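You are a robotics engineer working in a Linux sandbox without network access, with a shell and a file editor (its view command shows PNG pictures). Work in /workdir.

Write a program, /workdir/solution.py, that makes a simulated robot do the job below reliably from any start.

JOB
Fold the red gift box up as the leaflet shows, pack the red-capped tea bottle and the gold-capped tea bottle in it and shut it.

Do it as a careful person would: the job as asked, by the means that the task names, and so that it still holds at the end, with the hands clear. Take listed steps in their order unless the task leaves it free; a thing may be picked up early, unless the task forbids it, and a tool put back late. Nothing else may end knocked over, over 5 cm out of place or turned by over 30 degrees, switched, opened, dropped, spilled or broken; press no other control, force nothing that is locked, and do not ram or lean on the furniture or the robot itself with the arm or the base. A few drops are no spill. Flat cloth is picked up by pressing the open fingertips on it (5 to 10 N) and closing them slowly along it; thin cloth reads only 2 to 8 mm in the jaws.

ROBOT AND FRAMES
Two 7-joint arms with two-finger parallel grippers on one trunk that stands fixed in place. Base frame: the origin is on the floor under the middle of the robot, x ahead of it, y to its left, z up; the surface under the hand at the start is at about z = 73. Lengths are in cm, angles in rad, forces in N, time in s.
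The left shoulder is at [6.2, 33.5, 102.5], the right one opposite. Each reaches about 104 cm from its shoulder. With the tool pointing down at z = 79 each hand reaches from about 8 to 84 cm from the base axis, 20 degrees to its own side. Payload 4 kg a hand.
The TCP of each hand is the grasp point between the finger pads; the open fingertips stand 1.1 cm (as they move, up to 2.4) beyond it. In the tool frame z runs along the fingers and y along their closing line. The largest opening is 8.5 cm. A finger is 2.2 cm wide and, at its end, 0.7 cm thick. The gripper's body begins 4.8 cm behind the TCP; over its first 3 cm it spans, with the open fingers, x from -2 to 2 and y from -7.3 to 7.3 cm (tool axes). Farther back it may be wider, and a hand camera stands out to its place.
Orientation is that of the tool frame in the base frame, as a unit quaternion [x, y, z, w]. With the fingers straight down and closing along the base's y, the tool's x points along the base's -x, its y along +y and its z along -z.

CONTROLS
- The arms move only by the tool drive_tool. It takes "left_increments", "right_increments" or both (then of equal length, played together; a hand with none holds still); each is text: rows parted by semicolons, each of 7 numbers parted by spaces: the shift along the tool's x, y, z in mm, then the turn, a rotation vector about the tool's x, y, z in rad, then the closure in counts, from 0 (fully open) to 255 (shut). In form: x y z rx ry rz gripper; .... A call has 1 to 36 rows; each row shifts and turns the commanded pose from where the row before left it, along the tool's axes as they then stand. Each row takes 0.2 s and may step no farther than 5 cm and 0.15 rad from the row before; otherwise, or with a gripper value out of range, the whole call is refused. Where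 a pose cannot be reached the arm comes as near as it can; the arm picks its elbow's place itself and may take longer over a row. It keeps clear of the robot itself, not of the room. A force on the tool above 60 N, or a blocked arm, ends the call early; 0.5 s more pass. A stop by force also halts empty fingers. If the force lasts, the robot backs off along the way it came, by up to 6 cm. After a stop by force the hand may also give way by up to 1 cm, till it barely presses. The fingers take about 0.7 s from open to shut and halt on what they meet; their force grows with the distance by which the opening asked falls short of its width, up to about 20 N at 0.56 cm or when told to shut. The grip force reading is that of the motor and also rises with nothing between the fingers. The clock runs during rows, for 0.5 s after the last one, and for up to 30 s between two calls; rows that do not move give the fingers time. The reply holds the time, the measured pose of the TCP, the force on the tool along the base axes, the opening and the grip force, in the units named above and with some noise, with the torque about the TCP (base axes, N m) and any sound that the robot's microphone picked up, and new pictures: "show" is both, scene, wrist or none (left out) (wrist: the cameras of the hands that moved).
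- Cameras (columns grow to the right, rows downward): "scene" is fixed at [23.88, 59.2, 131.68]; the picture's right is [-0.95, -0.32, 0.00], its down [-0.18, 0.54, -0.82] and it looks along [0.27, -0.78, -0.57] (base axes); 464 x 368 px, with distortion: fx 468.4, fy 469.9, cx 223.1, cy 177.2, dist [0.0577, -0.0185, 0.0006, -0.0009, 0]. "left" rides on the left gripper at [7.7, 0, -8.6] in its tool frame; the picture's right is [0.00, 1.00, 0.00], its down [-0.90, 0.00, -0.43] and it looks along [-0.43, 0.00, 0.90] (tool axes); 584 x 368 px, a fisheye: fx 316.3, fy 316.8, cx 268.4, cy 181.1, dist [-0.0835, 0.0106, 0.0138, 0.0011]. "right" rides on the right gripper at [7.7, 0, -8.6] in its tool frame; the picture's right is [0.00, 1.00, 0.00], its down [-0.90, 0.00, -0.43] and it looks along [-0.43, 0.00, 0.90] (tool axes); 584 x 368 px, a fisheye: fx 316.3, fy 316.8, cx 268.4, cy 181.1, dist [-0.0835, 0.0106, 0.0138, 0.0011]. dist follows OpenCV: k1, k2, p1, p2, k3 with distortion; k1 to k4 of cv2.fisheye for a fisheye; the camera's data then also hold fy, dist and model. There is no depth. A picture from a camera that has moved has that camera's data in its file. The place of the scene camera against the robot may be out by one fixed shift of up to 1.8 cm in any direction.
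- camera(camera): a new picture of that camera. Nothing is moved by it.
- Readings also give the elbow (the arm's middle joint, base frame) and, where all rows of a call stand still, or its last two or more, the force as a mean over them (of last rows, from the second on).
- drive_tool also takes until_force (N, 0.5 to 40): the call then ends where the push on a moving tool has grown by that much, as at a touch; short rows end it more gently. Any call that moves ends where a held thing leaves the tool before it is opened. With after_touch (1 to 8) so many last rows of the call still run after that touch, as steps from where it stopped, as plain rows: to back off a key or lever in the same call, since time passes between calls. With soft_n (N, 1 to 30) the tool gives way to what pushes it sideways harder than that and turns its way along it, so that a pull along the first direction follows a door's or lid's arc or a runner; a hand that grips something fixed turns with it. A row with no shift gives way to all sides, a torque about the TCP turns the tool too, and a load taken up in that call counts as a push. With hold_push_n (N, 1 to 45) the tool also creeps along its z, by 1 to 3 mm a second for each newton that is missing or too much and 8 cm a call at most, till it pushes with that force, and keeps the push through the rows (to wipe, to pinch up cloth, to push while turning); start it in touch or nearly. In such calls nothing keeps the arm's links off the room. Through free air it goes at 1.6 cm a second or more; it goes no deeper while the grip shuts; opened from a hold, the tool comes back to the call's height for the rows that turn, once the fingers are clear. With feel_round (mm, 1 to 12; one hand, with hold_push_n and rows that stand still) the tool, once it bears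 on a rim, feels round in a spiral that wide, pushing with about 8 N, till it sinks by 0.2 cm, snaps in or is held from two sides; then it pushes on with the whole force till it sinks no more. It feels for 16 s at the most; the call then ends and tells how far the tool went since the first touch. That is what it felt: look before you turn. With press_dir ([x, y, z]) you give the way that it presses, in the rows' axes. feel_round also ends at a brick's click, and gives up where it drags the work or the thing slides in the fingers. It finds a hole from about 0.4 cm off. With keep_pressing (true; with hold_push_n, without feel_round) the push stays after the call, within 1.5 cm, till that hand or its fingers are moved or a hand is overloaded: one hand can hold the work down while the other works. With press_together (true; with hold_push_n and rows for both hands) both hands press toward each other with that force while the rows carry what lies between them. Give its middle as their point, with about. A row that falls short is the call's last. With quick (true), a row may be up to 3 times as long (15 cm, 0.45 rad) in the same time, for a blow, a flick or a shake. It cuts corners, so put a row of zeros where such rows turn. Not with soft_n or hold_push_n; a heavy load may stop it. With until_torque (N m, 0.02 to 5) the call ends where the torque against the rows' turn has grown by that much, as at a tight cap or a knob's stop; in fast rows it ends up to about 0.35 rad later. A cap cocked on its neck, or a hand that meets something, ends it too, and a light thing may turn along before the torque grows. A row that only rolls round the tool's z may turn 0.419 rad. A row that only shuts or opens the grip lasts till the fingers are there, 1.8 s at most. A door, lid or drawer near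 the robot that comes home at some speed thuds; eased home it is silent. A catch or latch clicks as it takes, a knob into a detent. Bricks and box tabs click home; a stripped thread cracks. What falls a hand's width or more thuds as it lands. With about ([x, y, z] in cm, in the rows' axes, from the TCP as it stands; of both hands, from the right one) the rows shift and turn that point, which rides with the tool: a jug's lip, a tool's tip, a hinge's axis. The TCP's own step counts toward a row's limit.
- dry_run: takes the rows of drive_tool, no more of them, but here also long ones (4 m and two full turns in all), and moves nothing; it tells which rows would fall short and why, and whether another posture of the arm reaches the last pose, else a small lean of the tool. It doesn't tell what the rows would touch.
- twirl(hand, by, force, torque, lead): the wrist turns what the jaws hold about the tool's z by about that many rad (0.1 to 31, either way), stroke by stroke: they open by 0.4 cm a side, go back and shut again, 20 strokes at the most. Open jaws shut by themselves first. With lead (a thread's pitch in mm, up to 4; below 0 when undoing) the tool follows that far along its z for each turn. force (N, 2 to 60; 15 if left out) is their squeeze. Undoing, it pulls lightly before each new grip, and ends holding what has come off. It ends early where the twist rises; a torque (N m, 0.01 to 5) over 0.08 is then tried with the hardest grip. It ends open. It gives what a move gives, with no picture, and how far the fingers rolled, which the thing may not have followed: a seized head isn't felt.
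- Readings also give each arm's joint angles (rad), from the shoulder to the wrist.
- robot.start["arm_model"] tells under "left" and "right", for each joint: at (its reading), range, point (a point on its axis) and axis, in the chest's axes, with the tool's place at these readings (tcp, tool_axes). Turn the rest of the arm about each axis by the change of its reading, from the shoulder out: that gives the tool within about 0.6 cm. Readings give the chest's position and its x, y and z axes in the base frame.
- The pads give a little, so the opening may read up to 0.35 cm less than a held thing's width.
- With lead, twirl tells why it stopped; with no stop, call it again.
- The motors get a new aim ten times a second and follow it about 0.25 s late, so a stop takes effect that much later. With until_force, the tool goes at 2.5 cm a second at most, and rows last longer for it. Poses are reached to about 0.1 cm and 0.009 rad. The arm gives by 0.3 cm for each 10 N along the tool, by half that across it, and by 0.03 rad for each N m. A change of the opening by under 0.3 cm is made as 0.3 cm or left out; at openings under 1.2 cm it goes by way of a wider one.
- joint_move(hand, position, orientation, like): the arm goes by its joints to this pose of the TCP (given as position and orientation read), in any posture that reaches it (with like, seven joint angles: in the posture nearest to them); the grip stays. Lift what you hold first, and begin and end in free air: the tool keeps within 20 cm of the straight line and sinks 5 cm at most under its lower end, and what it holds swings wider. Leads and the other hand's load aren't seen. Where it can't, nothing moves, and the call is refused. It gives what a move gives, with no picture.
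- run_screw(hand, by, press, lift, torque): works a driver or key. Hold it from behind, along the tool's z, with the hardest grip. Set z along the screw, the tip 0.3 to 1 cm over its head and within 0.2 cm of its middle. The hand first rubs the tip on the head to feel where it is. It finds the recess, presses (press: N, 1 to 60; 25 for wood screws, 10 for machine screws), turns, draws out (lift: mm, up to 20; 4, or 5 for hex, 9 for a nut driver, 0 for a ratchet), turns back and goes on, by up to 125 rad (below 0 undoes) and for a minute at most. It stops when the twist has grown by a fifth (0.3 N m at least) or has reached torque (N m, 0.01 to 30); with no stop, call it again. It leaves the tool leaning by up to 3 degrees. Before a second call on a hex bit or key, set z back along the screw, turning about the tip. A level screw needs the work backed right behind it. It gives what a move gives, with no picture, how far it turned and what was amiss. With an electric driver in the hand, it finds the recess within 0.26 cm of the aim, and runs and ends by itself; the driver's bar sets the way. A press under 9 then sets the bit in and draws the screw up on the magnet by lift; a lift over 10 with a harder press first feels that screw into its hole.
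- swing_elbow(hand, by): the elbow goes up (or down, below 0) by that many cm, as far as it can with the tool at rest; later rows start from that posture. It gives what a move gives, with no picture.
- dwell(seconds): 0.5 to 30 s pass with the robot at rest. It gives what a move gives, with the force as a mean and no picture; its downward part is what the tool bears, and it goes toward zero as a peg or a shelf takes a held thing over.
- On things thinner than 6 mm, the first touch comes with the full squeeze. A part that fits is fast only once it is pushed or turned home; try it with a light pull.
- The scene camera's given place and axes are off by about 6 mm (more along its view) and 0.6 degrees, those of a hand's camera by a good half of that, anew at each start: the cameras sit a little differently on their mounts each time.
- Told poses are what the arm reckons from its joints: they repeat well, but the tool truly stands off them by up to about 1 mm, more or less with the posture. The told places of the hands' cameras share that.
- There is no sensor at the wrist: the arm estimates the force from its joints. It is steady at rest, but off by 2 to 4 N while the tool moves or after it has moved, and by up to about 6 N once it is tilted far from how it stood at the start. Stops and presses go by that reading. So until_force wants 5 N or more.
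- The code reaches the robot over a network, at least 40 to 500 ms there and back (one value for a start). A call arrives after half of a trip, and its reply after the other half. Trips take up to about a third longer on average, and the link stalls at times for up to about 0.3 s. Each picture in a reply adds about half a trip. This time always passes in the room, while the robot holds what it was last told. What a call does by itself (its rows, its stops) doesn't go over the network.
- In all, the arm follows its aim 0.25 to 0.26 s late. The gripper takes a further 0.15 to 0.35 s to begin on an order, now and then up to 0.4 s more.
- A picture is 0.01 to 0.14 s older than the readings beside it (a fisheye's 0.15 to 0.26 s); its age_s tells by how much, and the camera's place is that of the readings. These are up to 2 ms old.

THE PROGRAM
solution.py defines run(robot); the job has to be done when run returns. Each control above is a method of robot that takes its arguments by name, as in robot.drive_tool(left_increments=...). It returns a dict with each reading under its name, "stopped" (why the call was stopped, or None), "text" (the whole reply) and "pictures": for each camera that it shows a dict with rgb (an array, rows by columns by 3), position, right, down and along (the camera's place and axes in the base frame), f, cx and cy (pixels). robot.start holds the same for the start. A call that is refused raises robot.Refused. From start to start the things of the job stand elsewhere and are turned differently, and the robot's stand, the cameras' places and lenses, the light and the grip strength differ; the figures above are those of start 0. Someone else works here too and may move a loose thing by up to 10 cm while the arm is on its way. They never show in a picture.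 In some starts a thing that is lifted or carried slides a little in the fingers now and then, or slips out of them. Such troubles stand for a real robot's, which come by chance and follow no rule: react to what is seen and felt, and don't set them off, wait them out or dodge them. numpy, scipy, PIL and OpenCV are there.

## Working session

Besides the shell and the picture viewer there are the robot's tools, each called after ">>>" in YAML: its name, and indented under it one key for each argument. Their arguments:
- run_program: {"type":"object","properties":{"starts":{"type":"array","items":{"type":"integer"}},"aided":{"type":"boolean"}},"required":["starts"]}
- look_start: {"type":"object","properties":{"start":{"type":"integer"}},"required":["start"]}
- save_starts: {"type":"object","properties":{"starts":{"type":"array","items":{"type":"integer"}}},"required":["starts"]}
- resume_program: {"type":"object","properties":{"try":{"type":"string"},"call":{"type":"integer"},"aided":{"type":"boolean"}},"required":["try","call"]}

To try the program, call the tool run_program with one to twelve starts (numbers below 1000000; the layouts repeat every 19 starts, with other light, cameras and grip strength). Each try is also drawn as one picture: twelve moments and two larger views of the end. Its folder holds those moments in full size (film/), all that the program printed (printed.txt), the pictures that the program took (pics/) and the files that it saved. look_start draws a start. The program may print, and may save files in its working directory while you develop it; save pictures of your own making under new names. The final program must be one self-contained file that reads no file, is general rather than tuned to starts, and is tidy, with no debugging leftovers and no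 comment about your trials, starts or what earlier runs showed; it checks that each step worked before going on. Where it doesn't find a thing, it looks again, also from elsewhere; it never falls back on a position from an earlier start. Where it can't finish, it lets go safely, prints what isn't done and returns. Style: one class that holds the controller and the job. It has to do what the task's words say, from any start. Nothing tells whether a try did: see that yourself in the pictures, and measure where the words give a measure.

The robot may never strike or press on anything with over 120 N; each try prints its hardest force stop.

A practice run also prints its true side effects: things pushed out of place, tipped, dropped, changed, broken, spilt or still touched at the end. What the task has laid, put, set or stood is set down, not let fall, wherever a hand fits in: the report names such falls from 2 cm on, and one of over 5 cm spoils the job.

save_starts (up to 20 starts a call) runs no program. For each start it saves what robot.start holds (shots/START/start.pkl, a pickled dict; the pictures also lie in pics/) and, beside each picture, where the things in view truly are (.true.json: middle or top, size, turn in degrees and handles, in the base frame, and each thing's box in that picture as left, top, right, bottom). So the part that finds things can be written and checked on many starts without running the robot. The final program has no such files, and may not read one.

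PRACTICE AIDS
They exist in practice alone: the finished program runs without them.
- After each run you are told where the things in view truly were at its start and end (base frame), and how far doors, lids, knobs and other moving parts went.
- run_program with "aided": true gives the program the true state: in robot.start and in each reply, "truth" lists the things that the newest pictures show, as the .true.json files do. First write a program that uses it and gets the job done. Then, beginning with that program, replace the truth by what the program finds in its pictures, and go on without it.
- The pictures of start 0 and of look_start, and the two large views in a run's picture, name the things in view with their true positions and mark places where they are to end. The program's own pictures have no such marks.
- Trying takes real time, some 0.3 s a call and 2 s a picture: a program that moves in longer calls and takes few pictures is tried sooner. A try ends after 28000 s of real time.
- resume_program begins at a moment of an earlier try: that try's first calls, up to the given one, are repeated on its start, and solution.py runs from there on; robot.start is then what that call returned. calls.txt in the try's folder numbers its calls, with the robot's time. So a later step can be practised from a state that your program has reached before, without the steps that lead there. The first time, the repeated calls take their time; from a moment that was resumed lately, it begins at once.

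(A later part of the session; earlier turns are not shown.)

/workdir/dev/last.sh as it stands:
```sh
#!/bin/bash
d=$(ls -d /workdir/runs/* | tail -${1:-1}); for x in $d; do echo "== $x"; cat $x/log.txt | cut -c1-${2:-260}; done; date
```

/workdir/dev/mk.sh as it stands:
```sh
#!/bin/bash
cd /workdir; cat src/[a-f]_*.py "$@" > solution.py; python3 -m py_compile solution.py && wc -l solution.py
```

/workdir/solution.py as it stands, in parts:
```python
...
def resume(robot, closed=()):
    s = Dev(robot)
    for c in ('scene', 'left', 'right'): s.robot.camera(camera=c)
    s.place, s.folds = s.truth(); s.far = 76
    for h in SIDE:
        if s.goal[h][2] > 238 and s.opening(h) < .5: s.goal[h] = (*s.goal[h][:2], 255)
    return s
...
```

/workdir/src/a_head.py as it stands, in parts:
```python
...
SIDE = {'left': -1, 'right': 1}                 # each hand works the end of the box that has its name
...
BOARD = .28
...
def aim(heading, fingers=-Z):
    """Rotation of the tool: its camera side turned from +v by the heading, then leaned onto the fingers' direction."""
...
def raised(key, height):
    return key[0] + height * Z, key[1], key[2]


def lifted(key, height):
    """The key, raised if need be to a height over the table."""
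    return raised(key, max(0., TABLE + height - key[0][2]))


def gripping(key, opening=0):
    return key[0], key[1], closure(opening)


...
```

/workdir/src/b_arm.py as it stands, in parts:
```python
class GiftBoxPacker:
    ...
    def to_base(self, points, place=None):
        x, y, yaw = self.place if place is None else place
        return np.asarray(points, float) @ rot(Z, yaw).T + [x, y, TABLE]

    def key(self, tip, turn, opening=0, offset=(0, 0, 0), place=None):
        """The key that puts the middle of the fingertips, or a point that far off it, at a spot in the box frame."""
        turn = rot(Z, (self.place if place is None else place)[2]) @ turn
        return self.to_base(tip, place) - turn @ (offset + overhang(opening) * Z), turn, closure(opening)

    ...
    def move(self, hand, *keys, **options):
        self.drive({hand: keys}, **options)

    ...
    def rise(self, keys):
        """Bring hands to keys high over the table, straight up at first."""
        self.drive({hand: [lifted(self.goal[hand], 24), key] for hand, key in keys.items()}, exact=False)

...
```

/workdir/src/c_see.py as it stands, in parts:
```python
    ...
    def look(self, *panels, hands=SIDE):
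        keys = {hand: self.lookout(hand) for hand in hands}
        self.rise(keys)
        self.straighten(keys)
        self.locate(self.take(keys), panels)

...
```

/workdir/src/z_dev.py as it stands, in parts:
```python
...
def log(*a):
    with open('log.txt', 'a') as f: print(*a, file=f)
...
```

```bash
cd /workdir; grep -n "shut_lid" -A2 runs/049_start14/log.txt | cut -c1-200 | head -60; cat dev/smoke.py; cat dev/cam.py; cat dev/mont.py
```

```text
466:[451 1163s] shut_lid:644 L(-10.3 -4.5 8.5) F(-1 -2 1) R(2.5 20.6 12.3) F(0 -0 1) | 
467:[452 1164s] shut_lid:645 L(-10.1 -4.5 6.8) F(-1 -4 10) | 
468:[453 1170s] shut_lid:646 R(3.5 -0.6 15.6) F(-0 0 2) | Rtop=79 lid=43
469:[454 1171s] shut_lid:647 L(-10.2 -4.6 8.4) F(-1 -1 1) | 
470:[455 1174s] shut_lid:651 L(-4.5 -11.8 11.1) F(-1 -3 1) J4=2.37 | 
471:[456 1176s] shut_lid:652 L(-4.5 -9.8 9.7) F(-2 -2 3) J4=2.35 R(3.5 -2.1 13.9) F(0 1 2) | lid=54
472:[457 1178s] shut_lid:653 L(-4.5 -5.9 9.7) F(-1 -4 1) | tuck=110
473:[458 1180s] shut_lid:655 L(-4.5 -5.9 9.6) F(-1 -4 1) R(3.5 -2.6 13.4) F(1 2 2) | lid=57 tuck=112
474:[459 1181s] shut_lid:655 L(-4.4 -5.9 9.2) F(-0 -4 3) R(3.4 -2.9 12.9) F(1 2 2) | lid=60 tuck=114
475:[460 1182s] shut_lid:655 L(-4.4 -6.0 9.0) F(0 -5 3) R(3.5 -3.2 12.3) F(-0 1 3) | lid=63 tuck=115
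476:[461 1183s] shut_lid:655 L(-4.5 -6.2 8.9) F(-0 -3 2) R(3.5 -3.5 11.7) F(-0 2 2) | lid=66
477:[462 1185s] shut_lid:655 L(-4.5 -6.5 8.9) F(-1 -2 1) R(3.5 -3.8 11.1) F(0 1 2) | @51.4,-0.5,-87 lid=69 tuck=111
478:[463 1189s] shut_lid:656 L(-21.9 -10.0 26.0) F(-1 -3 -0) | tuck=103
479:[464 1192s] shut_lid:657 R(3.5 -4.6 8.2) F(-0 -0 2) | lid=84
480:[465 1194s] shut_lid:660 R(3.5 -4.6 6.5) F(1 -2 5) | lid=92 tuck=102
481:[466 1200s] shut_lid:661 | 
482:[467 1204s] shut_lid:662 R(3.5 -4.7 21.1) F(0 0 0) | lid=57
483-[468 1206s] rise:246 L(-18.1 -3.3 31.6) F(-2 -2 1) R(17.3 1.4 32.3) F(-2 -1 1) | 
484-[469 1213s] straighten:253 L(-18.1 -3.3 31.6) F(0 -2 1) | 
--
488:[473 1220s] shut_lid:650 R(3.5 -0.6 15.6) F(1 -1 1) | 
489:[474 1225s] shut_lid:651 L(-4.5 -11.8 11.1) F(-1 -3 1) J4=2.38 | 
490:[475 1226s] shut_lid:652 L(-4.5 -9.7 9.8) F(-2 -3 1) J4=2.35 R(3.5 -2.1 14.0) F(0 -0 0) | 
491:[476 1229s] shut_lid:653 L(-4.5 -5.9 9.7) F(-1 -4 1) | tuck=111
492:[477 1231s] shut_lid:655 L(-4.5 -5.9 9.5) F(-2 -4 2) R(3.4 -2.6 13.4) F(1 -0 2) | tuck=113
493:[478 1232s] shut_lid:655 L(-4.4 -5.8 9.2) F(-2 -4 2) R(3.4 -2.9 12.8) F(0 0 2) | lid=61 tuck=116
494:[479 1233s] shut_lid:655 L(-4.5 -6.0 9.0) F(-1 -3 2) R(3.4 -3.2 12.3) F(1 0 2) | lid=63
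495:[480 1234s] shut_lid:655 L(-4.5 -6.2 8.9) F(-1 -4 2) R(3.4 -3.5 11.8) F(-1 0 1) | lid=67
496:[481 1236s] shut_lid:655 L(-4.5 -6.4 8.9) F(-1 -3 1) R(3.4 -3.8 11.1) F(-1 0 2) | lid=70 tuck=113
497:[482 1240s] shut_lid:656 L(-22.0 -10.1 26.0) F(1 -2 -0) | tuck=102
498:[483 1243s] shut_lid:657 R(3.4 -4.5 8.2) F(-0 0 1) | lid=84
499:[484 1246s] shut_lid:660 R(3.4 -4.6 6.5) F(1 -1 5) | lid=92
500:[485 1251s] shut_lid:661 | 
501:[486 1255s] shut_lid:662 R(3.5 -4.7 21.1) F(-0 -0 0) | lid=67
502-[487 1257s] rise:246 L(-17.9 -3.6 31.6) F(-1 -3 1) R(17.4 1.8 32.4) F(-1 1 1) | 
503-[488 1264s] straighten:253 L(-17.9 -3.6 31.6) F(-0 -1 1) | 
--
507:[492 1271s] shut_lid:650 R(3.6 -0.5 15.6) F(-0 -0 1) | 
508:[493 1275s] shut_lid:651 L(-4.6 -11.8 11.1) F(-1 -2 1) J4=2.38 | 
509:[494 1277s] shut_lid:652 L(-4.5 -9.8 9.7) F(-1 -3 2) J4=2.36 R(3.5 -2.1 14.0) F(0 -1 1) | 
510:[495 1279s] shut_lid:653 L(-4.5 -6.0 9.7) F(-0 -6 2) | @51.6,-0.5,-87 tuck=109
511:[496 1280s] shut_lid:655 L(-4.5 -5.9 9.5) F(-1 -6 3) R(3.5 -2.5 13.4) F(-0 -0 1) | tuck=114
512:[497 1282s] shut_lid:655 L(-4.4 -5.9 9.3) F(-0 -3 4) R(3.5 -2.9 12.9) F(-1 -0 1) | lid=62 tuck=109
513:[498 1283s] shut_lid:655 L(-4.5 -5.9 9.0) F(-1 -3 3) R(3.5 -3.2 12.3) F(-1 -0 2) | lid=65
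514:[499 1284s] shut_lid:655 L(-4.5 -6.2 8.9) F(-1 -2 1) R(3.5 -3.5 11.8) F(-0 -1 1) | lid=68 tuck=108
515:[500 1286s] shut_lid:655 L(-4.5 -6.4 8.9) F(-1 -1 3) R(3.6 -3.8 11.1) F(0 0 2) | lid=71 tuck=104
516:[501 1290s] shut_lid:656 L(-22.0 -10.0 26.0) F(-1 -2 2) | tuck=102
517:[502 1293s] shut_lid:657 R(3.5 -4.6 8.2) F(1 -1 2) | lid=84
518:[503 1295s] shut_lid:660 R(3.5 -4.6 6.5) F(0 -1 2) | lid=92
519:[504 1301s] shut_lid:661 | 
520:[505 1305s] shut_lid:662 R(3.5 -4.6 21.1) F(0 -0 0) | lid=67 tuck=103
521-[506 1308s] rise:246 L(-17.9 -3.6 31.5) F(-1 -3 1) R(17.3 1.8 32.4) F(-1 1 0) | 
522-[507 1315s] straighten:253 L(-18.0 -3.5 31.6) F(-1 -2 2) | 
--
526:[511 1321s] shut_lid:650 R(3.5 -0.6 15.5) F(0 -0 -1) | 
527:[512 1326s] shut_lid:651 L(-4.5 -11.7 11.2) F(-1 -2 2) J4=2.38 | 
528:[513 1327s] shut_lid:652 L(-4.5 -9.8 9.7) F(-2 -3 2) J4=2.35 R(3.5 -2.2 13.9) F(-0 -1 1) | 
529:[514 1330s] shut_lid:653 L(-4.5 -6.0 9.8) F(-1 -5 2) | @51.7,-0.5,-88 gol@55.2,-1.2,76.1 t90 tuck=110
530:[515 1331s] shut_lid:655 L(-4.5 -5.9 9.6) F(-1 -4 2) R(3.5 -2.6 13.3) F(0 -1 1) | lid=61
531:[516 1332s] shut_lid:655 L(-4.4 -5.9 9.3) F(-1 -3 3) R(3.4 -2.9 12.9) F(1 -0 1) | 
"""syntax and reach smoke test against a kinematic stand-in that claims every step works"""
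import sys,os,pickle,traceback,json; sys.path.insert(0,'/workdir/dev'); os.chdir('/tmp/smoke')
if os.path.exists('log.txt'): os.remove('log.txt')
exec(open('/workdir/solution.py').read())
from kin import Arm
from lay import things
class Kin:
    class Refused(Exception): pass
    def __init__(s,n):
        st=pickle.load(open('/workdir/shots/%d/start.pkl'%n,'rb')); s.th=things(n); s.job=None
        s.arm={h:Arm(st,h) for h in SIDE}; s.q={h:np.array(st[h+'_joint angles']) for h in SIDE}; s.g={h:0 for h in SIDE}
        s.cmd={h:(np.array(st[h+'_position']),Rotation.from_quat(st[h+'_orientation']).as_matrix()) for h in SIDE}; s.t=0; s.start=s.reply()
    def reply(s,text=''):
        names=[f.name for f in traceback.extract_stack()]; T=s.th
        def put(k,v): T['red gift box '+k]={'name':'red gift box '+k,'now':v}
        for fn,d in dict(fold_front_wall={'front wall':75},crease_tuck={'tuck':100},fold_back_wall={'back wall':68},fold_lid_back={'lid':-58},shut_lid={'lid':90}).items():
            if fn in names: [put(k,v) for k,v in d.items()]
        f=sys._getframe()
        while f:
            d=dict(crease_wing={' wing':93},fold_ears={' back ear':88,' front ear':88},raise_inner_wall={' inner wall':59},raise_outer_wall={' inner wall':92,' outer wall':42},latch_wall={' inner wall':90,' outer wall':90,' wall top':90}).get(f.f_code.co_name,{})
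            if f.f_code.co_name!='at' or 1:
                for k,v in d.items():
                    if f.f_code.co_name=='fold_ears' and 'off' not in f.f_locals: continue
                    put(f.f_locals['hand']+k,v)
            if f.f_code.co_name=='slide_box' and 'places' in f.f_locals and f.f_locals['self'].place is f.f_locals['places'][-1]:
                p=f.f_locals['target']; T['red gift box']={**T['red gift box'],'centre':[p[0],p[1],73],'yaw':p[2]}
            if f.f_code.co_name=='carry' and 'over' in f.f_locals:
                n=f.f_locals['name']+'-capped tea bottle'; T[n]={**T[n],'centre':[*f.f_locals['spots'][-1][:2],80]}
            f=f.f_back
        r={'stopped':None,'clock':s.t,'text':text+('\nheard: click, click' if 'latch_wall' in names else ''),'pictures':{},'truth':list(T.values())}
        for h in SIDE:
            o=8.52*(1-s.g[h]/255)
            if s.g[h]==255 and ({'pick','lay_down'}&set(names)): o=4
            if s.g[h]==255 and ({'slide_box','fold_back_wall'}&set(names)): o=.25
            r[h+'_position']=list(s.cmd[h][0]); r[h+'_orientation']=list(Rotation.from_matrix(s.cmd[h][1]).as_quat()); r[h+'_opening']=o; r[h+'_contact_force']=[0,0,0]; r[h+'_joint angles']=s.q[h]; r[h+'_elbow']=s.arm[h].fk(s.q[h])[2][3]
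        return r
    def dwell(s,seconds): s.t+=seconds; return s.reply()
    def joint_move(s,hand,position,orientation,like):
        p,R=np.array(position),Rotation.from_quat(orientation).as_matrix(); A=s.arm[hand]
        q,e=A.ik(p,R,like,pref=np.array(like),it=150); s.q[hand],e=A.ik(p,R,q); s.cmd[hand]=(p,R); s.t+=2; return s.reply()
    def drive_tool(s,left_increments=None,right_increments=None,**kw):
        text=''
        for h,t in zip(SIDE,(left_increments,right_increments)):
            worst=0
            for r in (t.split(';') if t else []):
                r=np.array(r.split(),float); p,R=s.cmd[h]; s.cmd[h]=(p+R@r[:3]/10,R@Rotation.from_rotvec(r[3:6]).as_matrix()); s.g[h]=r[6]
                assert np.linalg.norm(r[:3])<=50 and np.linalg.norm(r[3:6])<=.15,r
                s.q[h],e=s.arm[h].ik(*s.cmd[h],s.q[h],it=15); worst=max(worst,e)
            if worst>.3: text+='\nshort %s %.1f %s'%(h,worst,s.q[h])
        s.t+=.5+.2*len((left_increments or right_increments).split(';')); return s.reply(text)
for n in map(int,sys.argv[1:]): log('=== layout',n); run(Kin(n))
import numpy as np, cv2, json, pickle
from PIL import Image
def load(path):
    c=json.load(open(path.replace('.png','.json')))
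    c={k:(np.array(v,float) if isinstance(v,list) else v) for k,v in c.items()}
    c['rgb']=np.array(Image.open(path).convert('RGB'))
    return c
def project(c,P):
    P=np.asarray(P,float); d=P-c['position']
    x=d@c['right']; y=d@c['down']; z=d@c['along']
    k=c['dist']
    if c['model']=='fisheye':
        r=np.hypot(x,y); th=np.arctan2(r,z); t2=th*th
        td=th*(1+t2*(k[0]+t2*(k[1]+t2*(k[2]+t2*k[3]))))
        s=td/np.maximum(r,1e-9); u=x*s; v=y*s
    else:
        z=np.maximum(z,1e-3); a=x/z;b=y/z;r2=a*a+b*b; g=1+r2*(k[0]+r2*(k[1]+r2*k[4]))
        u=a*g+2*k[2]*a*b+k[3]*(r2+2*a*a); v=b*g+k[2]*(r2+2*b*b)+2*k[3]*a*b
    return np.stack([c['cx']+c['f']*u,c['cy']+c['fy']*v],-1)
def ray(c,uv):
    uv=np.asarray(uv,float).reshape(-1,1,2)
    K=np.array([[c['f'],0,c['cx']],[0,c['fy'],c['cy']],[0,0,1]])
    if c['model']=='fisheye': n=cv2.fisheye.undistortPoints(uv,K,np.array(c['dist'],float))
    else: n=cv2.undistortPoints(uv,K,np.array(c['dist'],float))
    n=n.reshape(-1,2)
    d=n[:,:1]*c['right']+n[:,1:]*c['down']+c['along']
    return d/np.linalg.norm(d,axis=1,keepdims=True)
def onz(c,uv,z):
    d=ray(c,uv); t=(z-c['position'][2])/d[:,2]
    return c['position']+d*t[:,None]
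def ortho(c,o,ex,ey,w,h,res):
    """image whose columns run along ex and rows along ey, centred on o"""
    a=(np.arange(int(w*res))+.5)/res-w/2; b=(np.arange(int(h*res))+.5)/res-h/2
    P=np.asarray(o,float)+a[None,:,None]*np.asarray(ex,float)+b[:,None,None]*np.asarray(ey,float)
    uv=project(c,P).astype(np.float32)
    return cv2.remap(c['rgb'],uv[...,0],uv[...,1],cv2.INTER_CUBIC)
import sys
from PIL import Image, ImageDraw
out,cols,scale=sys.argv[1],int(sys.argv[2]),float(sys.argv[3])
fs=sys.argv[4:]
ims=[Image.open(f).convert('RGB') for f in fs]
ims=[i.resize((int(i.width*scale),int(i.height*scale)),Image.BICUBIC) for i in ims]
w=max(i.width for i in ims);h=max(i.height for i in ims)
W=Image.new('RGB',(w*cols,h*((len(ims)+cols-1)//cols)))
d=ImageDraw.Draw(W)
for k,i in enumerate(ims):
    W.paste(i,((k%cols)*w,(k//cols)*h)); d.text(((k%cols)*w+3,(k//cols)*h+2),fs[k].split('/')[-1],fill=(0,255,255))
W.save(out)
```

```bash
cd /workdir; sed -n '/brace_walls/,$p' runs/049_start14/log.txt | head -75 | cut -c1-150; echo; cat runs/052_start14/log.txt | cut -c1-150 | tail -32; tail -15 runs/052_start14/solution.py
```

```text
[209 594s] brace_walls:536 L(-7.0 3.2 9.0) F(-0 -3 1) o6.36 | 
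[210 598s] brace_walls:537 L(-7.0 0.5 7.5) F(0 -4 14) o6.39 | bwall=92
[211 600s] brace_walls:538 R(-6.0 -11.0 3.4) F(-2 -1 2) | 
[212 603s] brace_walls:539 R(-6.0 -7.7 5.5) F(-1 -1 2) | Rfear=88 fwall=92
[213 606s] brace_walls:540 L(-7.1 0.2 6.9) F(-2 -7 22) o6.45 J7=3.05 | @50.4,0.1,-90 Lbear=81 Lfear=82
[214 608s] brace_walls:541 R(6.0 -14.1 16.0) F(-2 -0 1) | 
[215 611s] fold_lid_back:551 R(-1.0 4.4 12.8) F(-2 2 -0) | 
[216 617s] fold_lid_back:552 R(-0.9 12.8 7.2) F(-1 -1 4) | @50.6,0.0,-89 Lbear=85 bwall=91 lid=-92
[217 623s] fold_lid_back:553 | 
[218 630s] fold_lid_back:554 R(14.0 -5.9 20.0) F(-1 1 -0) | Lbear=83 bwall=92 lid=-57
[219 632s] rise:246 R(17.5 2.7 32.3) F(-1 1 2) | 
[220 635s] straighten:253 R(17.6 2.8 32.4) F(-0 0 1) | 
[221 636s] take:290 R(17.6 2.8 32.4) F(-0 0 1) | 
[222 639s] roll_wall:575 R(10.8 0.5 7.1) F(-1 -0 2) | Rout=44
[223 642s] roll_wall:577 R(7.0 -0.4 7.7) F(1 1 1) | Rbear=90 Rin=76 Rout=85 Rtop=0 Rwing=96
[224 644s] roll_wall:580 R(7.3 -0.3 6.2) F(0 -0 1) o6.03 | Rfear=90 Rin=94 Rout=88 Rtop=2
[225 645s] roll_wall:580 R(7.3 -0.1 5.4) F(-1 0 0) o5.40 | Rin=106 Rout=90 Rtop=4
[226 646s] roll_wall:580 R(7.6 0.0 4.7) F(-2 2 2) o4.53 | Lbear=85 Rin=120 Rtop=6
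[227 648s] roll_wall:580 R(8.0 0.2 4.2) F(-2 1 2) o3.39 J4=2.34 | Rin=134
[228 649s] roll_wall:580 R(8.3 0.3 3.9) F(-3 1 2) o2.67 | Rin=141 Rtop=10
[229 652s] roll_wall:580 R(8.7 0.3 3.6) F(-5 -1 4) o1.83 | Rin=133 Rtop=31
[230 653s] latch_wall:590 R(9.1 0.4 3.3) F(-3 -1 4) o0.99 | Rin=125 Rtop=52
[231 656s] latch_wall:591 R(9.2 0.4 3.3) F(1 -7 26) o0.93 | Rin=122 Rtop=58
[232 657s] latch_wall:594 R(9.1 0.3 2.3) F(-2 -4 6) o1.80 | Rtop=53
[233 659s] latch_wall:595 R(9.1 0.4 2.3) F(-3 -3 7) o1.05 | Rtop=56
[234 661s] latch_wall:598 R(9.2 0.4 2.2) F(0 -8 27) o0.96 | Rin=120 Rtop=60
[235 662s] latch_wall:598 R(9.2 0.4 2.1) F(2 -10 38) o0.96 | Rin=112 Rtop=68
[236 664s] latch_wall:598 R(9.2 0.4 2.0) F(4 -12 48) o0.96 | @50.8,0.0,-89
[237 666s] latch_wall:599 R(9.2 0.4 2.1) F(-4 -1 1) o0.96 | 
[238 667s] latch_wall:594 R(9.2 0.5 2.2) F(-2 -1 4) o1.80 | Rtop=63
[239 669s] latch_wall:595 R(9.2 0.5 2.2) F(-1 -3 7) o0.96 | Rin=116
[240 671s] latch_wall:598 R(9.2 0.5 2.1) F(0 -5 24) o0.96 | Rin=113 Rtop=67
[241 673s] latch_wall:598 R(9.2 0.5 2.1) F(3 -8 37) o0.96 | 
[242 675s] latch_wall:598 R(9.1 0.5 2.0) F(4 -10 47) o0.99 | @50.8,0.0,-88 Rin=110 Rtop=70
[243 676s] latch_wall:599 R(9.2 0.5 2.1) F(-3 -1 2) o0.96 | Rin=111
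[244 678s] latch_wall:594 R(9.2 0.5 2.2) F(-3 -0 5) o1.83 | Rtop=65
[245 679s] latch_wall:595 R(9.2 0.5 2.2) F(-4 -0 6) o0.96 | Rin=115
[246 682s] latch_wall:598 R(9.2 0.6 2.1) F(0 -5 25) o0.96 | Rin=113 Rtop=67
[247 683s] latch_wall:598 R(9.2 0.6 2.1) F(2 -8 38) o0.96 | 
[248 685s] latch_wall:598 R(9.2 0.6 2.1) F(4 -10 48) o0.96 | Rin=111 Rtop=69
[249 686s] latch_wall:599 R(9.2 0.5 2.1) F(-4 1 1) o0.96 | 
[250 688s] latch_wall:594 R(9.2 0.6 2.2) F(-4 -0 6) o1.80 | Rtop=64
[251 690s] latch_wall:595 R(9.2 0.6 2.2) F(-4 -0 6) o0.96 | Rin=115
[252 692s] latch_wall:598 R(9.2 0.6 2.1) F(-1 -5 26) o0.96 | 
[253 694s] latch_wall:598 R(9.2 0.6 2.1) F(1 -8 38) o0.96 | Rin=112 Rtop=68
[254 696s] latch_wall:598 R(9.2 0.6 2.1) F(3 -10 48) o0.96 | 
[255 697s] latch_wall:599 R(9.2 0.6 2.1) F(-4 1 1) o0.96 | 
[256 699s] latch_wall:602 R(9.2 0.6 2.9) F(-2 1 -0) o4.08 | Rtop=50
[257 702s] latch_wall:603 R(20.0 -3.9 18.2) F(1 0 -0) o4.08 | Rin=103 Rtop=46
[258 704s] lock_right_end:615 L(-18.2 -2.2 20.0) F(0 -2 0) o6.33 | Lbear=83 Lfear=78 Rbear=84 Rfear=86 Rin=80 Rout=51 Rtop=32 Rwing=91
[259 708s] rise:246 L(-17.6 -4.2 31.6) F(0 -2 1) R(17.5 2.6 32.6) F(-1 1 2) | 
[260 709s] straighten:253 L(-17.6 -4.2 31.6) F(0 -2 1) | 
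[261 716s] straighten:253 R(17.5 2.5 32.4) F(-1 -0 2) | 
[262 718s] take:290 L(-17.6 -4.2 31.6) F(-0 -2 2) R(17.5 2.5 32.4) F(-1 -0 2) | 
[263 721s] approach:305 L(-18.0 -2.0 20.0) F(0 -2 2) o6.33 R(6.1 -14.0 16.0) F(-1 -0 1) | fwall=80
[264 724s] brace_walls:536 L(-7.0 3.2 9.1) F(0 -3 0) o6.33 | bwall=75 lid=-56
[265 728s] brace_walls:537 L(-7.1 0.6 7.5) F(-1 -1 16) o6.33 J7=2.86 | Lbear=81 Rbear=89 bwall=92
[266 730s] brace_walls:538 R(-6.0 -10.9 3.5) F(-0 0 1) | 
[267 732s] brace_walls:539 R(-5.9 -7.8 5.4) F(-0 -3 1) | Rfear=89 fwall=92
[268 735s] brace_walls:540 L(-7.0 0.5 6.9) F(1 -1 22) o6.36 J7=3.07 | 
[269 736s] brace_walls:541 R(6.1 -14.0 16.0) F(-1 0 2) | 
[270 739s] rise:246 R(17.6 2.1 32.4) F(-1 1 1) | 
[271 740s] straighten:253 R(17.4 2.1 32.4) F(-1 1 1) | 
[272 741s] take:290 R(17.5 2.1 32.4) F(-1 1 1) | 
[273 744s] roll_wall:575 R(10.8 0.5 7.2) F(-0 -1 1) | 
[274 747s] roll_wall:577 R(7.2 -0.3 7.7) F(8 -0 3) | Rin=82 Rout=81 Rtop=30
[275 748s] roll_wall:580 R(7.3 -0.3 6.3) F(1 -0 2) o6.03 | Lbear=82 Rin=85 Rout=87
[276 750s] roll_wall:580 R(7.4 -0.1 5.4) F(-0 1 2) o5.37 | Lfear=80
[277 751s] roll_wall:580 R(7.6 0.1 4.8) F(-2 1 3) o4.47 | Rin=94 Rout=89 Rtop=33
[278 753s] roll_wall:580 R(8.1 0.2 4.2) F(-1 1 2) o3.48 | Rin=106 Rtop=38
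[279 754s] roll_wall:580 R(8.4 0.4 3.8) F(-1 1 1) o2.67 | Rin=114 Rtop=42
[280 756s] roll_wall:580 R(8.9 0.4 3.4) F(-3 -0 2) o1.44 | Rbear=90 Rfear=90 Rin=126 Rout=90 Rtop=46
[281 757s] latch_wall:590 R(9.2 0.4 3.1) F(-3 -1 2) o0.93 | Rin=124 Rtop=55
[282 759s] latch_wall:591 R(9.2 0.5 3.1) F(-0 -7 25) o0.93 | Rin=121 Rtop=58
[283 761s] latch_wall:594 R(9.3 0.4 2.2) F(-2 -3 8) o1.80 | Rin=114 Rtop=64

[1 0s] resume:878 | @50.7,0.0,-89 Lbear=85 Lfear=82 Lwing=92 Rin=132 Rout=90 Rtop=32 Rwing=91 bwall=91 fwall=91 gol@63.0,-45.2,80.3 red@63.0,45.0,80.3
   ! taken
[2 0s] resume:878 | 
   ! taken
[3 0s] resume:878 | Rtop=35
   ! taken
[4 654s] run:894 R(9.2 0.4 3.3) F(-3 -4 11) o0.93 | Rin=124 Rtop=56
[5 656s] run:894 R(9.2 0.4 3.2) F(-1 -7 26) o0.93 | Rin=121 Rtop=58
    >> pull fwall=91.3 bwall=91.3 Rout=90.4 Rtop=58.5 Rin=121.0
[8 659s] run:895 L(-7.2 -0.0 10.3) F(-0 -4 2) o6.33 J7=3.00 | Lbear=82 Lfear=78 lid=-57
    >> brace off fwall=91.3 bwall=91.3 Rout=90.4 Rtop=59.2 Rin=120.4
[11 661s] run:896 R(9.5 0.7 2.2) F(-1 -1 11) o1.80 | @51.0,-0.5,-88 Rin=116 bwall=83 fwall=84
    >> wide fwall=84.3 bwall=82.9 Rout=90.0 Rtop=57.0 Rin=116.1 Rbear=89.6
[14 663s] run:896 R(9.6 0.6 2.1) F(0 -0 11) o1.05 | @50.9,-0.4,-88 t1 Rbear=90 Rin=120
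    >> op fwall=83.8 bwall=83.0 Rout=90.4 Rtop=58.9 Rin=119.9 Rbear=90.0
[17 665s] run:898 R(9.6 0.7 2.1) F(1 -3 21) o0.99 | @51.0,-0.4,-88 Rtop=60
    >> press fwall=83.8 bwall=83.1 Rout=90.4 Rtop=59.9 Rin=119.2 Rbear=90.0
[20 668s] run:898 R(9.6 0.7 2.1) F(2 -4 27) o0.99 | Rin=118
    >> press fwall=83.8 bwall=83.2 Rout=90.3 Rtop=61.1 Rin=118.4 Rbear=90.0
[23 670s] run:898 R(9.6 0.7 2.0) F(4 -4 34) o0.99 | Rin=114 Rtop=66
    >> press fwall=83.4 bwall=83.4 Rout=90.1 Rtop=66.6 Rin=113.2 Rbear=89.7
[26 672s] run:898 R(9.5 0.8 2.0) F(5 -6 43) o0.99 | Rin=107 Rtop=73
    >> press fwall=83.8 bwall=83.8 Rout=90.0 Rtop=73.9 Rin=106.2 Rbear=89.7
[29 674s] run:898 R(9.5 0.8 1.9) F(7 -7 50) o0.99 | Rin=98 Rtop=82 bwall=86 fwall=87
   ! heard: click, click
    >> press fwall=87.7 bwall=87.3 Rout=89.9 Rtop=84.6 Rin=95.8 Rbear=89.6
[32 676s] run:900 R(9.6 0.8 1.8) F(-0 2 3) o1.05 | Rin=93 Rtop=88 bwall=87
   ! stopped in row 1 (right hand): the held thing left the tool; the commanded pose is now the measured one
[33 679s] run:900 R(9.3 0.6 2.0) F(1 4 3) o1.05 | @50.8,-0.1,-87 t1
[34 681s] run:900 R(9.2 0.5 2.7) F(-0 2 -0) o4.05 | @50.6,-0.1,-88 lid=-55
[35 684s] run:900 | 
    >> open fwall=87.8 bwall=87.5 Rout=89.6 Rtop=86.9 Rin=92.4
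    T = s.robot.true
    log('    >>', tag, ' '.join('%s=%.1f' % (abbr(n), T[n]['now']) for n in names if n in T))
def run(robot):
    s = resume(robot); hand = 'right'
    N = ['front wall', 'back wall', 'right outer wall', 'right wall top', 'right inner wall', 'right front ear', 'right back ear']
    turn, u = rot(X, 38) @ aim(0), 9.28
    def astride(z, opening, step=.3, still=3):
        s.move(hand, s.key([u, .5, z], turn, opening), step=step, still=still)
    astride(3, 0, step=.5); astride(2.2, 0); state(s, 'pull', N)
    s.move('left', raised(s.goal['left'], 4.5), step=1.5); state(s, 'brace off', N)
    astride(2, 1.8); state(s, 'wide', N); astride(1.9, .8); state(s, 'op', N)
    for z in (1.4, 1, .6, .1, -.4):
        astride(z, .8); state(s, 'press', N)
        if s.clicks > 1: break
    astride(2, .8); astride(2.8, 4); s.wait(3); state(s, 'open', N)
```

```bash
cd /workdir; cat > /tmp/r.py <<'E'
def run(robot):
    s = resume(robot); s.far = 69
    s.rise({hand: gripping(lifted(key, 33)) for hand, key in s.goal.items()}); s.look()
    def dry(hand, key):
        p, R, _ = s.goal[hand]
        row = [*R.T @ (key[0] - p) * 10, *Rotation.from_matrix(R.T @ key[1]).as_rotvec()]
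        r = robot.dry_run(**{hand + '_increments': ' '.join('%.4f' % v for v in row) + ' 255'})
        return r['text'].replace('\n', ' ')[:200]
    for hand in SIDE:
        s.move(hand, s.key([5 * SIDE[hand], -13, 12], aim(0)))
        for off in (1.3, .9, .6, .3, 0, -.5):
            log(hand, off, s.to_base([5 * SIDE[hand], -13.35 - 1.1 - off, 0]), dry(hand, s.key([5 * SIDE[hand], -13.35 - 1.1 - off, -.15], aim(0))))
        s.look()
    hand = 'left'
    turn = aim(0)
    down = s.key([0, -3, BOARD], turn, 7)
    s.move(hand, raised(down, 12), raised(down, 1.5), still=1); s.move(hand, raised(down, -.5), step=.5, still=2)
    s.move(hand, (down[0] - .5 * Z + 4 * X, down[1], down[2]), step=.5, still=2)
    s.move(hand, raised(s.goal[hand], 10), show='wrist')
E
dev/mk.sh src/z_dev.py src/r.py /tmp/r.py
```

```text
910 solution.py
```

>>> run_program:
  starts: [0]
  aided: true

```text
start 0: the program ran to its end; ended at 57 s after 35 calls; force stops 0; side effects: none; picture: runs/054_start0/film.png
truly, at the start (base frame, cm): red gift box middle [31.9, -11.8, 73.1], turned -88.0 degrees; red-capped tea bottle middle [47.5, 17.4, 80.3], turned -165.0 degrees; red gift box inside top [32.3, -11.8, 73.3], turned -88.0 degrees; gold-capped tea bottle middle [58.3, -36.6, 80.3], turned 162.0 degrees; gold bottle cap middle [58.3, -36.6, 87.2], turned 162.0 degrees; red bottle cap middle [47.5, 17.4, 87.2], turned -165.0 degrees; red gift box left back ear middle [41.4, 0.9, 73.1], turned to 0.0 degrees (shut 90.0, open 0.0); red gift box right lid wing middle [52.4, -22.1, 73.1], turned to 0.0 degrees (shut 90.0, open 0.0); red gift box right back ear middle [42.3, -23.8, 73.1], turned to 0.0 degrees (shut 90.0, open 0.0); red gift box left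 lid wing middle [51.6, -0.1, 73.1], turned to 0.0 degrees (shut 90.0, open 0.0); red gift box right inner wall middle [32.7, -32.1, 73.1], turned to 0.0 degrees (shut 90.0, open 0.0); red gift box left inner wall middle [31.1, 8.5, 73.1], turned to 0.0 degrees (shut 90.0, open 0.0); red gift box left wall top middle [31.3, 4.9, 73.1], turned to 0.0 degrees (shut 90.0, open 0.0); red gift box left outer wall middle [31.4, 1.2, 73.1], turned to 0.0 degrees (shut 90.0, open 0.0); red gift box right wall top middle [32.5, -28.5, 73.1], turned to 0.0 degrees (shut 90.0, open 0.0); red gift box right outer wall middle [32.4, -24.8, 73.1], turned to 0.0 degrees (shut 90.0, open 0.0)
truly, at the end (base frame, cm): red gift box middle [35.4, -12.0, 73.2], turned -88.0 degrees; red-capped tea bottle middle [47.5, 17.4, 80.3], turned -165.0 degrees; red gift box inside top [35.8, -11.9, 73.3], turned -88.0 degrees; gold-capped tea bottle middle [58.3, -36.6, 80.3], turned 162.0 degrees; red gift box front wall middle [25.3, -12.3, 73.2], turned to 0.0 degrees (shut 90.0, open 0.0); red gift box back wall middle [45.4, -11.6, 73.2], turned to -0.0 degrees (shut 90.0, open 0.0); red gift box left outer wall middle [34.9, 1.0, 73.2], turned to 0.0 degrees (shut 90.0, open 0.0); red gift box right outer wall middle [35.8, -24.9, 73.2], turned to 0.0 degrees (shut 90.0, open 0.0); red gift box left front ear middle [25.0, 0.0, 73.2], turned to 0.0 degrees (shut 90.0, open 0.0); red gift box right front ear middle [25.9, -24.6, 73.2], turned to 0.0 degrees (shut 90.0, open 0.0); red gift box left wall top middle [34.7, 4.7, 73.2], turned to -0.0 degrees (shut 90.0, open 0.0); red gift box right wall top middle [36.0, -28.6, 73.2], turned to -0.0 degrees (shut 90.0, open 0.0); red gift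 box left back ear middle [44.8, 0.7, 73.2], turned to 0.0 degrees (shut 90.0, open 0.0); red gift box right back ear middle [45.7, -23.9, 73.2], turned to 0.0 degrees (shut 90.0, open 0.0); red gift box left inner wall middle [34.6, 8.3, 73.2], turned to -0.0 degrees (shut 90.0, open 0.0); red gift box right inner wall middle [36.1, -32.3, 73.2], turned to -0.0 degrees (shut 90.0, open 0.0)
truly, parts that move: red gift box left back ear turns from 90 (shut) to 0 (open) degrees: 0 at the start, 0 to 0 on the way, 0 at the end; red gift box right lid wing turns from 90 (shut) to 0 (open) degrees: 0 at the start, 0 to 0 on the way, 0 at the end; red gift box right back ear turns from 90 (shut) to 0 (open) degrees: 0 at the start, 0 to 0 on the way, 0 at the end; red gift box left lid wing turns from 90 (shut) to 0 (open) degrees: 0 at the start, 0 to 0 on the way, 0 at the end; red gift box right inner wall turns from 90 (shut) to 0 (open) degrees: 0 at the start, 0 to 0 on the way, -0 at the end; red gift box left inner wall turns from 90 (shut) to 0 (open) degrees: 0 at the start, 0 to 0 on the way, -0 at the end; red gift box left wall top turns from 90 (shut) to 0 (open) degrees: 0 at the start, 0 to 0 on the way, -0 at the end; red gift box left outer wall turns from 90 (shut) to 0 (open) degrees: 0 at the start, 0 to 0 on the way, 0 at the end
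```

```bash
cd /workdir; dev/last.sh 1 260 | grep -v "straighten\|rise\|take\|resume"
```

```text
== /workdir/runs/054_start0
   ! right hand out of reach, approached as far as the arm can: row 10 (row 10: joint 6, 7 at its end (1 is at the shoulder); short by 0.3 cm and 0.07 rad)
[9 28s] run:901 L(-5.0 -13.0 12.0) F(-1 1 0) | 
left 1.3 [15.99 -7.35 73.  ] left hand would fall short: row 1 (row 1: the arm would meet the robot's body; short by 1.6 cm and 0.0 rad; no clear posture reaches the last pose from here)
left 0.9 [16.38 -7.34 73.  ] left hand would fall short: row 1 (row 1: the arm would meet the robot's body; short by 1.5 cm and 0.0 rad; no clear posture reaches the last pose from here)
left 0.6 [16.68 -7.33 73.  ] left hand would fall short: row 1 (row 1: the arm would meet the robot's body; short by 1.5 cm and 0.0 rad; no clear posture reaches the last pose from here)
left 0.3 [16.98 -7.32 73.  ] left hand would fall short: row 1 (row 1: the arm would meet the robot's body; short by 1.5 cm and 0.0 rad; no clear posture reaches the last pose from here; it does with the tool turned by [0.017, -0
left 0 [17.28 -7.31 73.  ] left hand would fall short: row 1 (row 1: the arm would meet the robot's body; short by 1.3 cm and 0.0 rad; no clear posture reaches the last pose from here; it does with the tool turned by [0.192, -0
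left -0.5 [17.78 -7.29 73.  ] every row is in reach
[14 38s] run:901 R(5.0 -13.0 12.0) F(0 1 2) J4=2.47 | 
right 1.3 [ 16.33 -17.35  73.  ] right hand would fall short: row 1 (row 1: joint 4 at its end (1 is at the shoulder); short by 9.1 cm and 0.0 rad; no clear posture reaches the last pose from here)
right 0.9 [ 16.73 -17.33  73.  ] right hand would fall short: row 1 (row 1: joint 4 at its end (1 is at the shoulder); short by 9.0 cm and 0.0 rad; no clear posture reaches the last pose from here)
right 0.6 [ 17.03 -17.32  73.  ] right hand would fall short: row 1 (row 1: joint 4 at its end (1 is at the shoulder); short by 9.0 cm and 0.0 rad; no clear posture reaches the last pose from here)
right 0.3 [ 17.33 -17.31  73.  ] right hand would fall short: row 1 (row 1: joint 4 at its end (1 is at the shoulder); short by 9.0 cm and 0.0 rad; no clear posture reaches the last pose from here; it does with the tool turned by [-0
right 0 [ 17.63 -17.3   73.  ] right hand would fall short: row 1 (row 1: joint 4 at its end (1 is at the shoulder); short by 8.8 cm and 0.0 rad; no clear posture reaches the last pose from here; it does with the tool turned by [-0
right -0.5 [ 18.13 -17.28  73.  ] right hand would fall short: row 1 (row 1: joint 4 at its end (1 is at the shoulder); short by 8.8 cm and 0.0 rad; no clear posture reaches the last pose from here; it does with the tool turned by [-0
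[19 50s] run:908 L(0.1 -3.0 1.7) F(0 1 -0) o7.00 | 
[20 52s] run:908 L(0.1 -3.0 0.2) F(-1 1 9) o7.20 | 
[21 54s] run:909 L(0.4 0.8 0.2) F(0 -5 7) o7.16 | @35.3,-12.0,-88
[22 55s] run:910 L(0.2 1.1 6.6) F(1 1 -0) o7.04 | 
   ! stopped in row 3 (left hand): the held thing left the tool; the commanded pose is now the measured one
[23 57s] run:910 L(0.1 1.0 9.8) F(-0 1 -0) o7.00 | 
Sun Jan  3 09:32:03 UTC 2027
```

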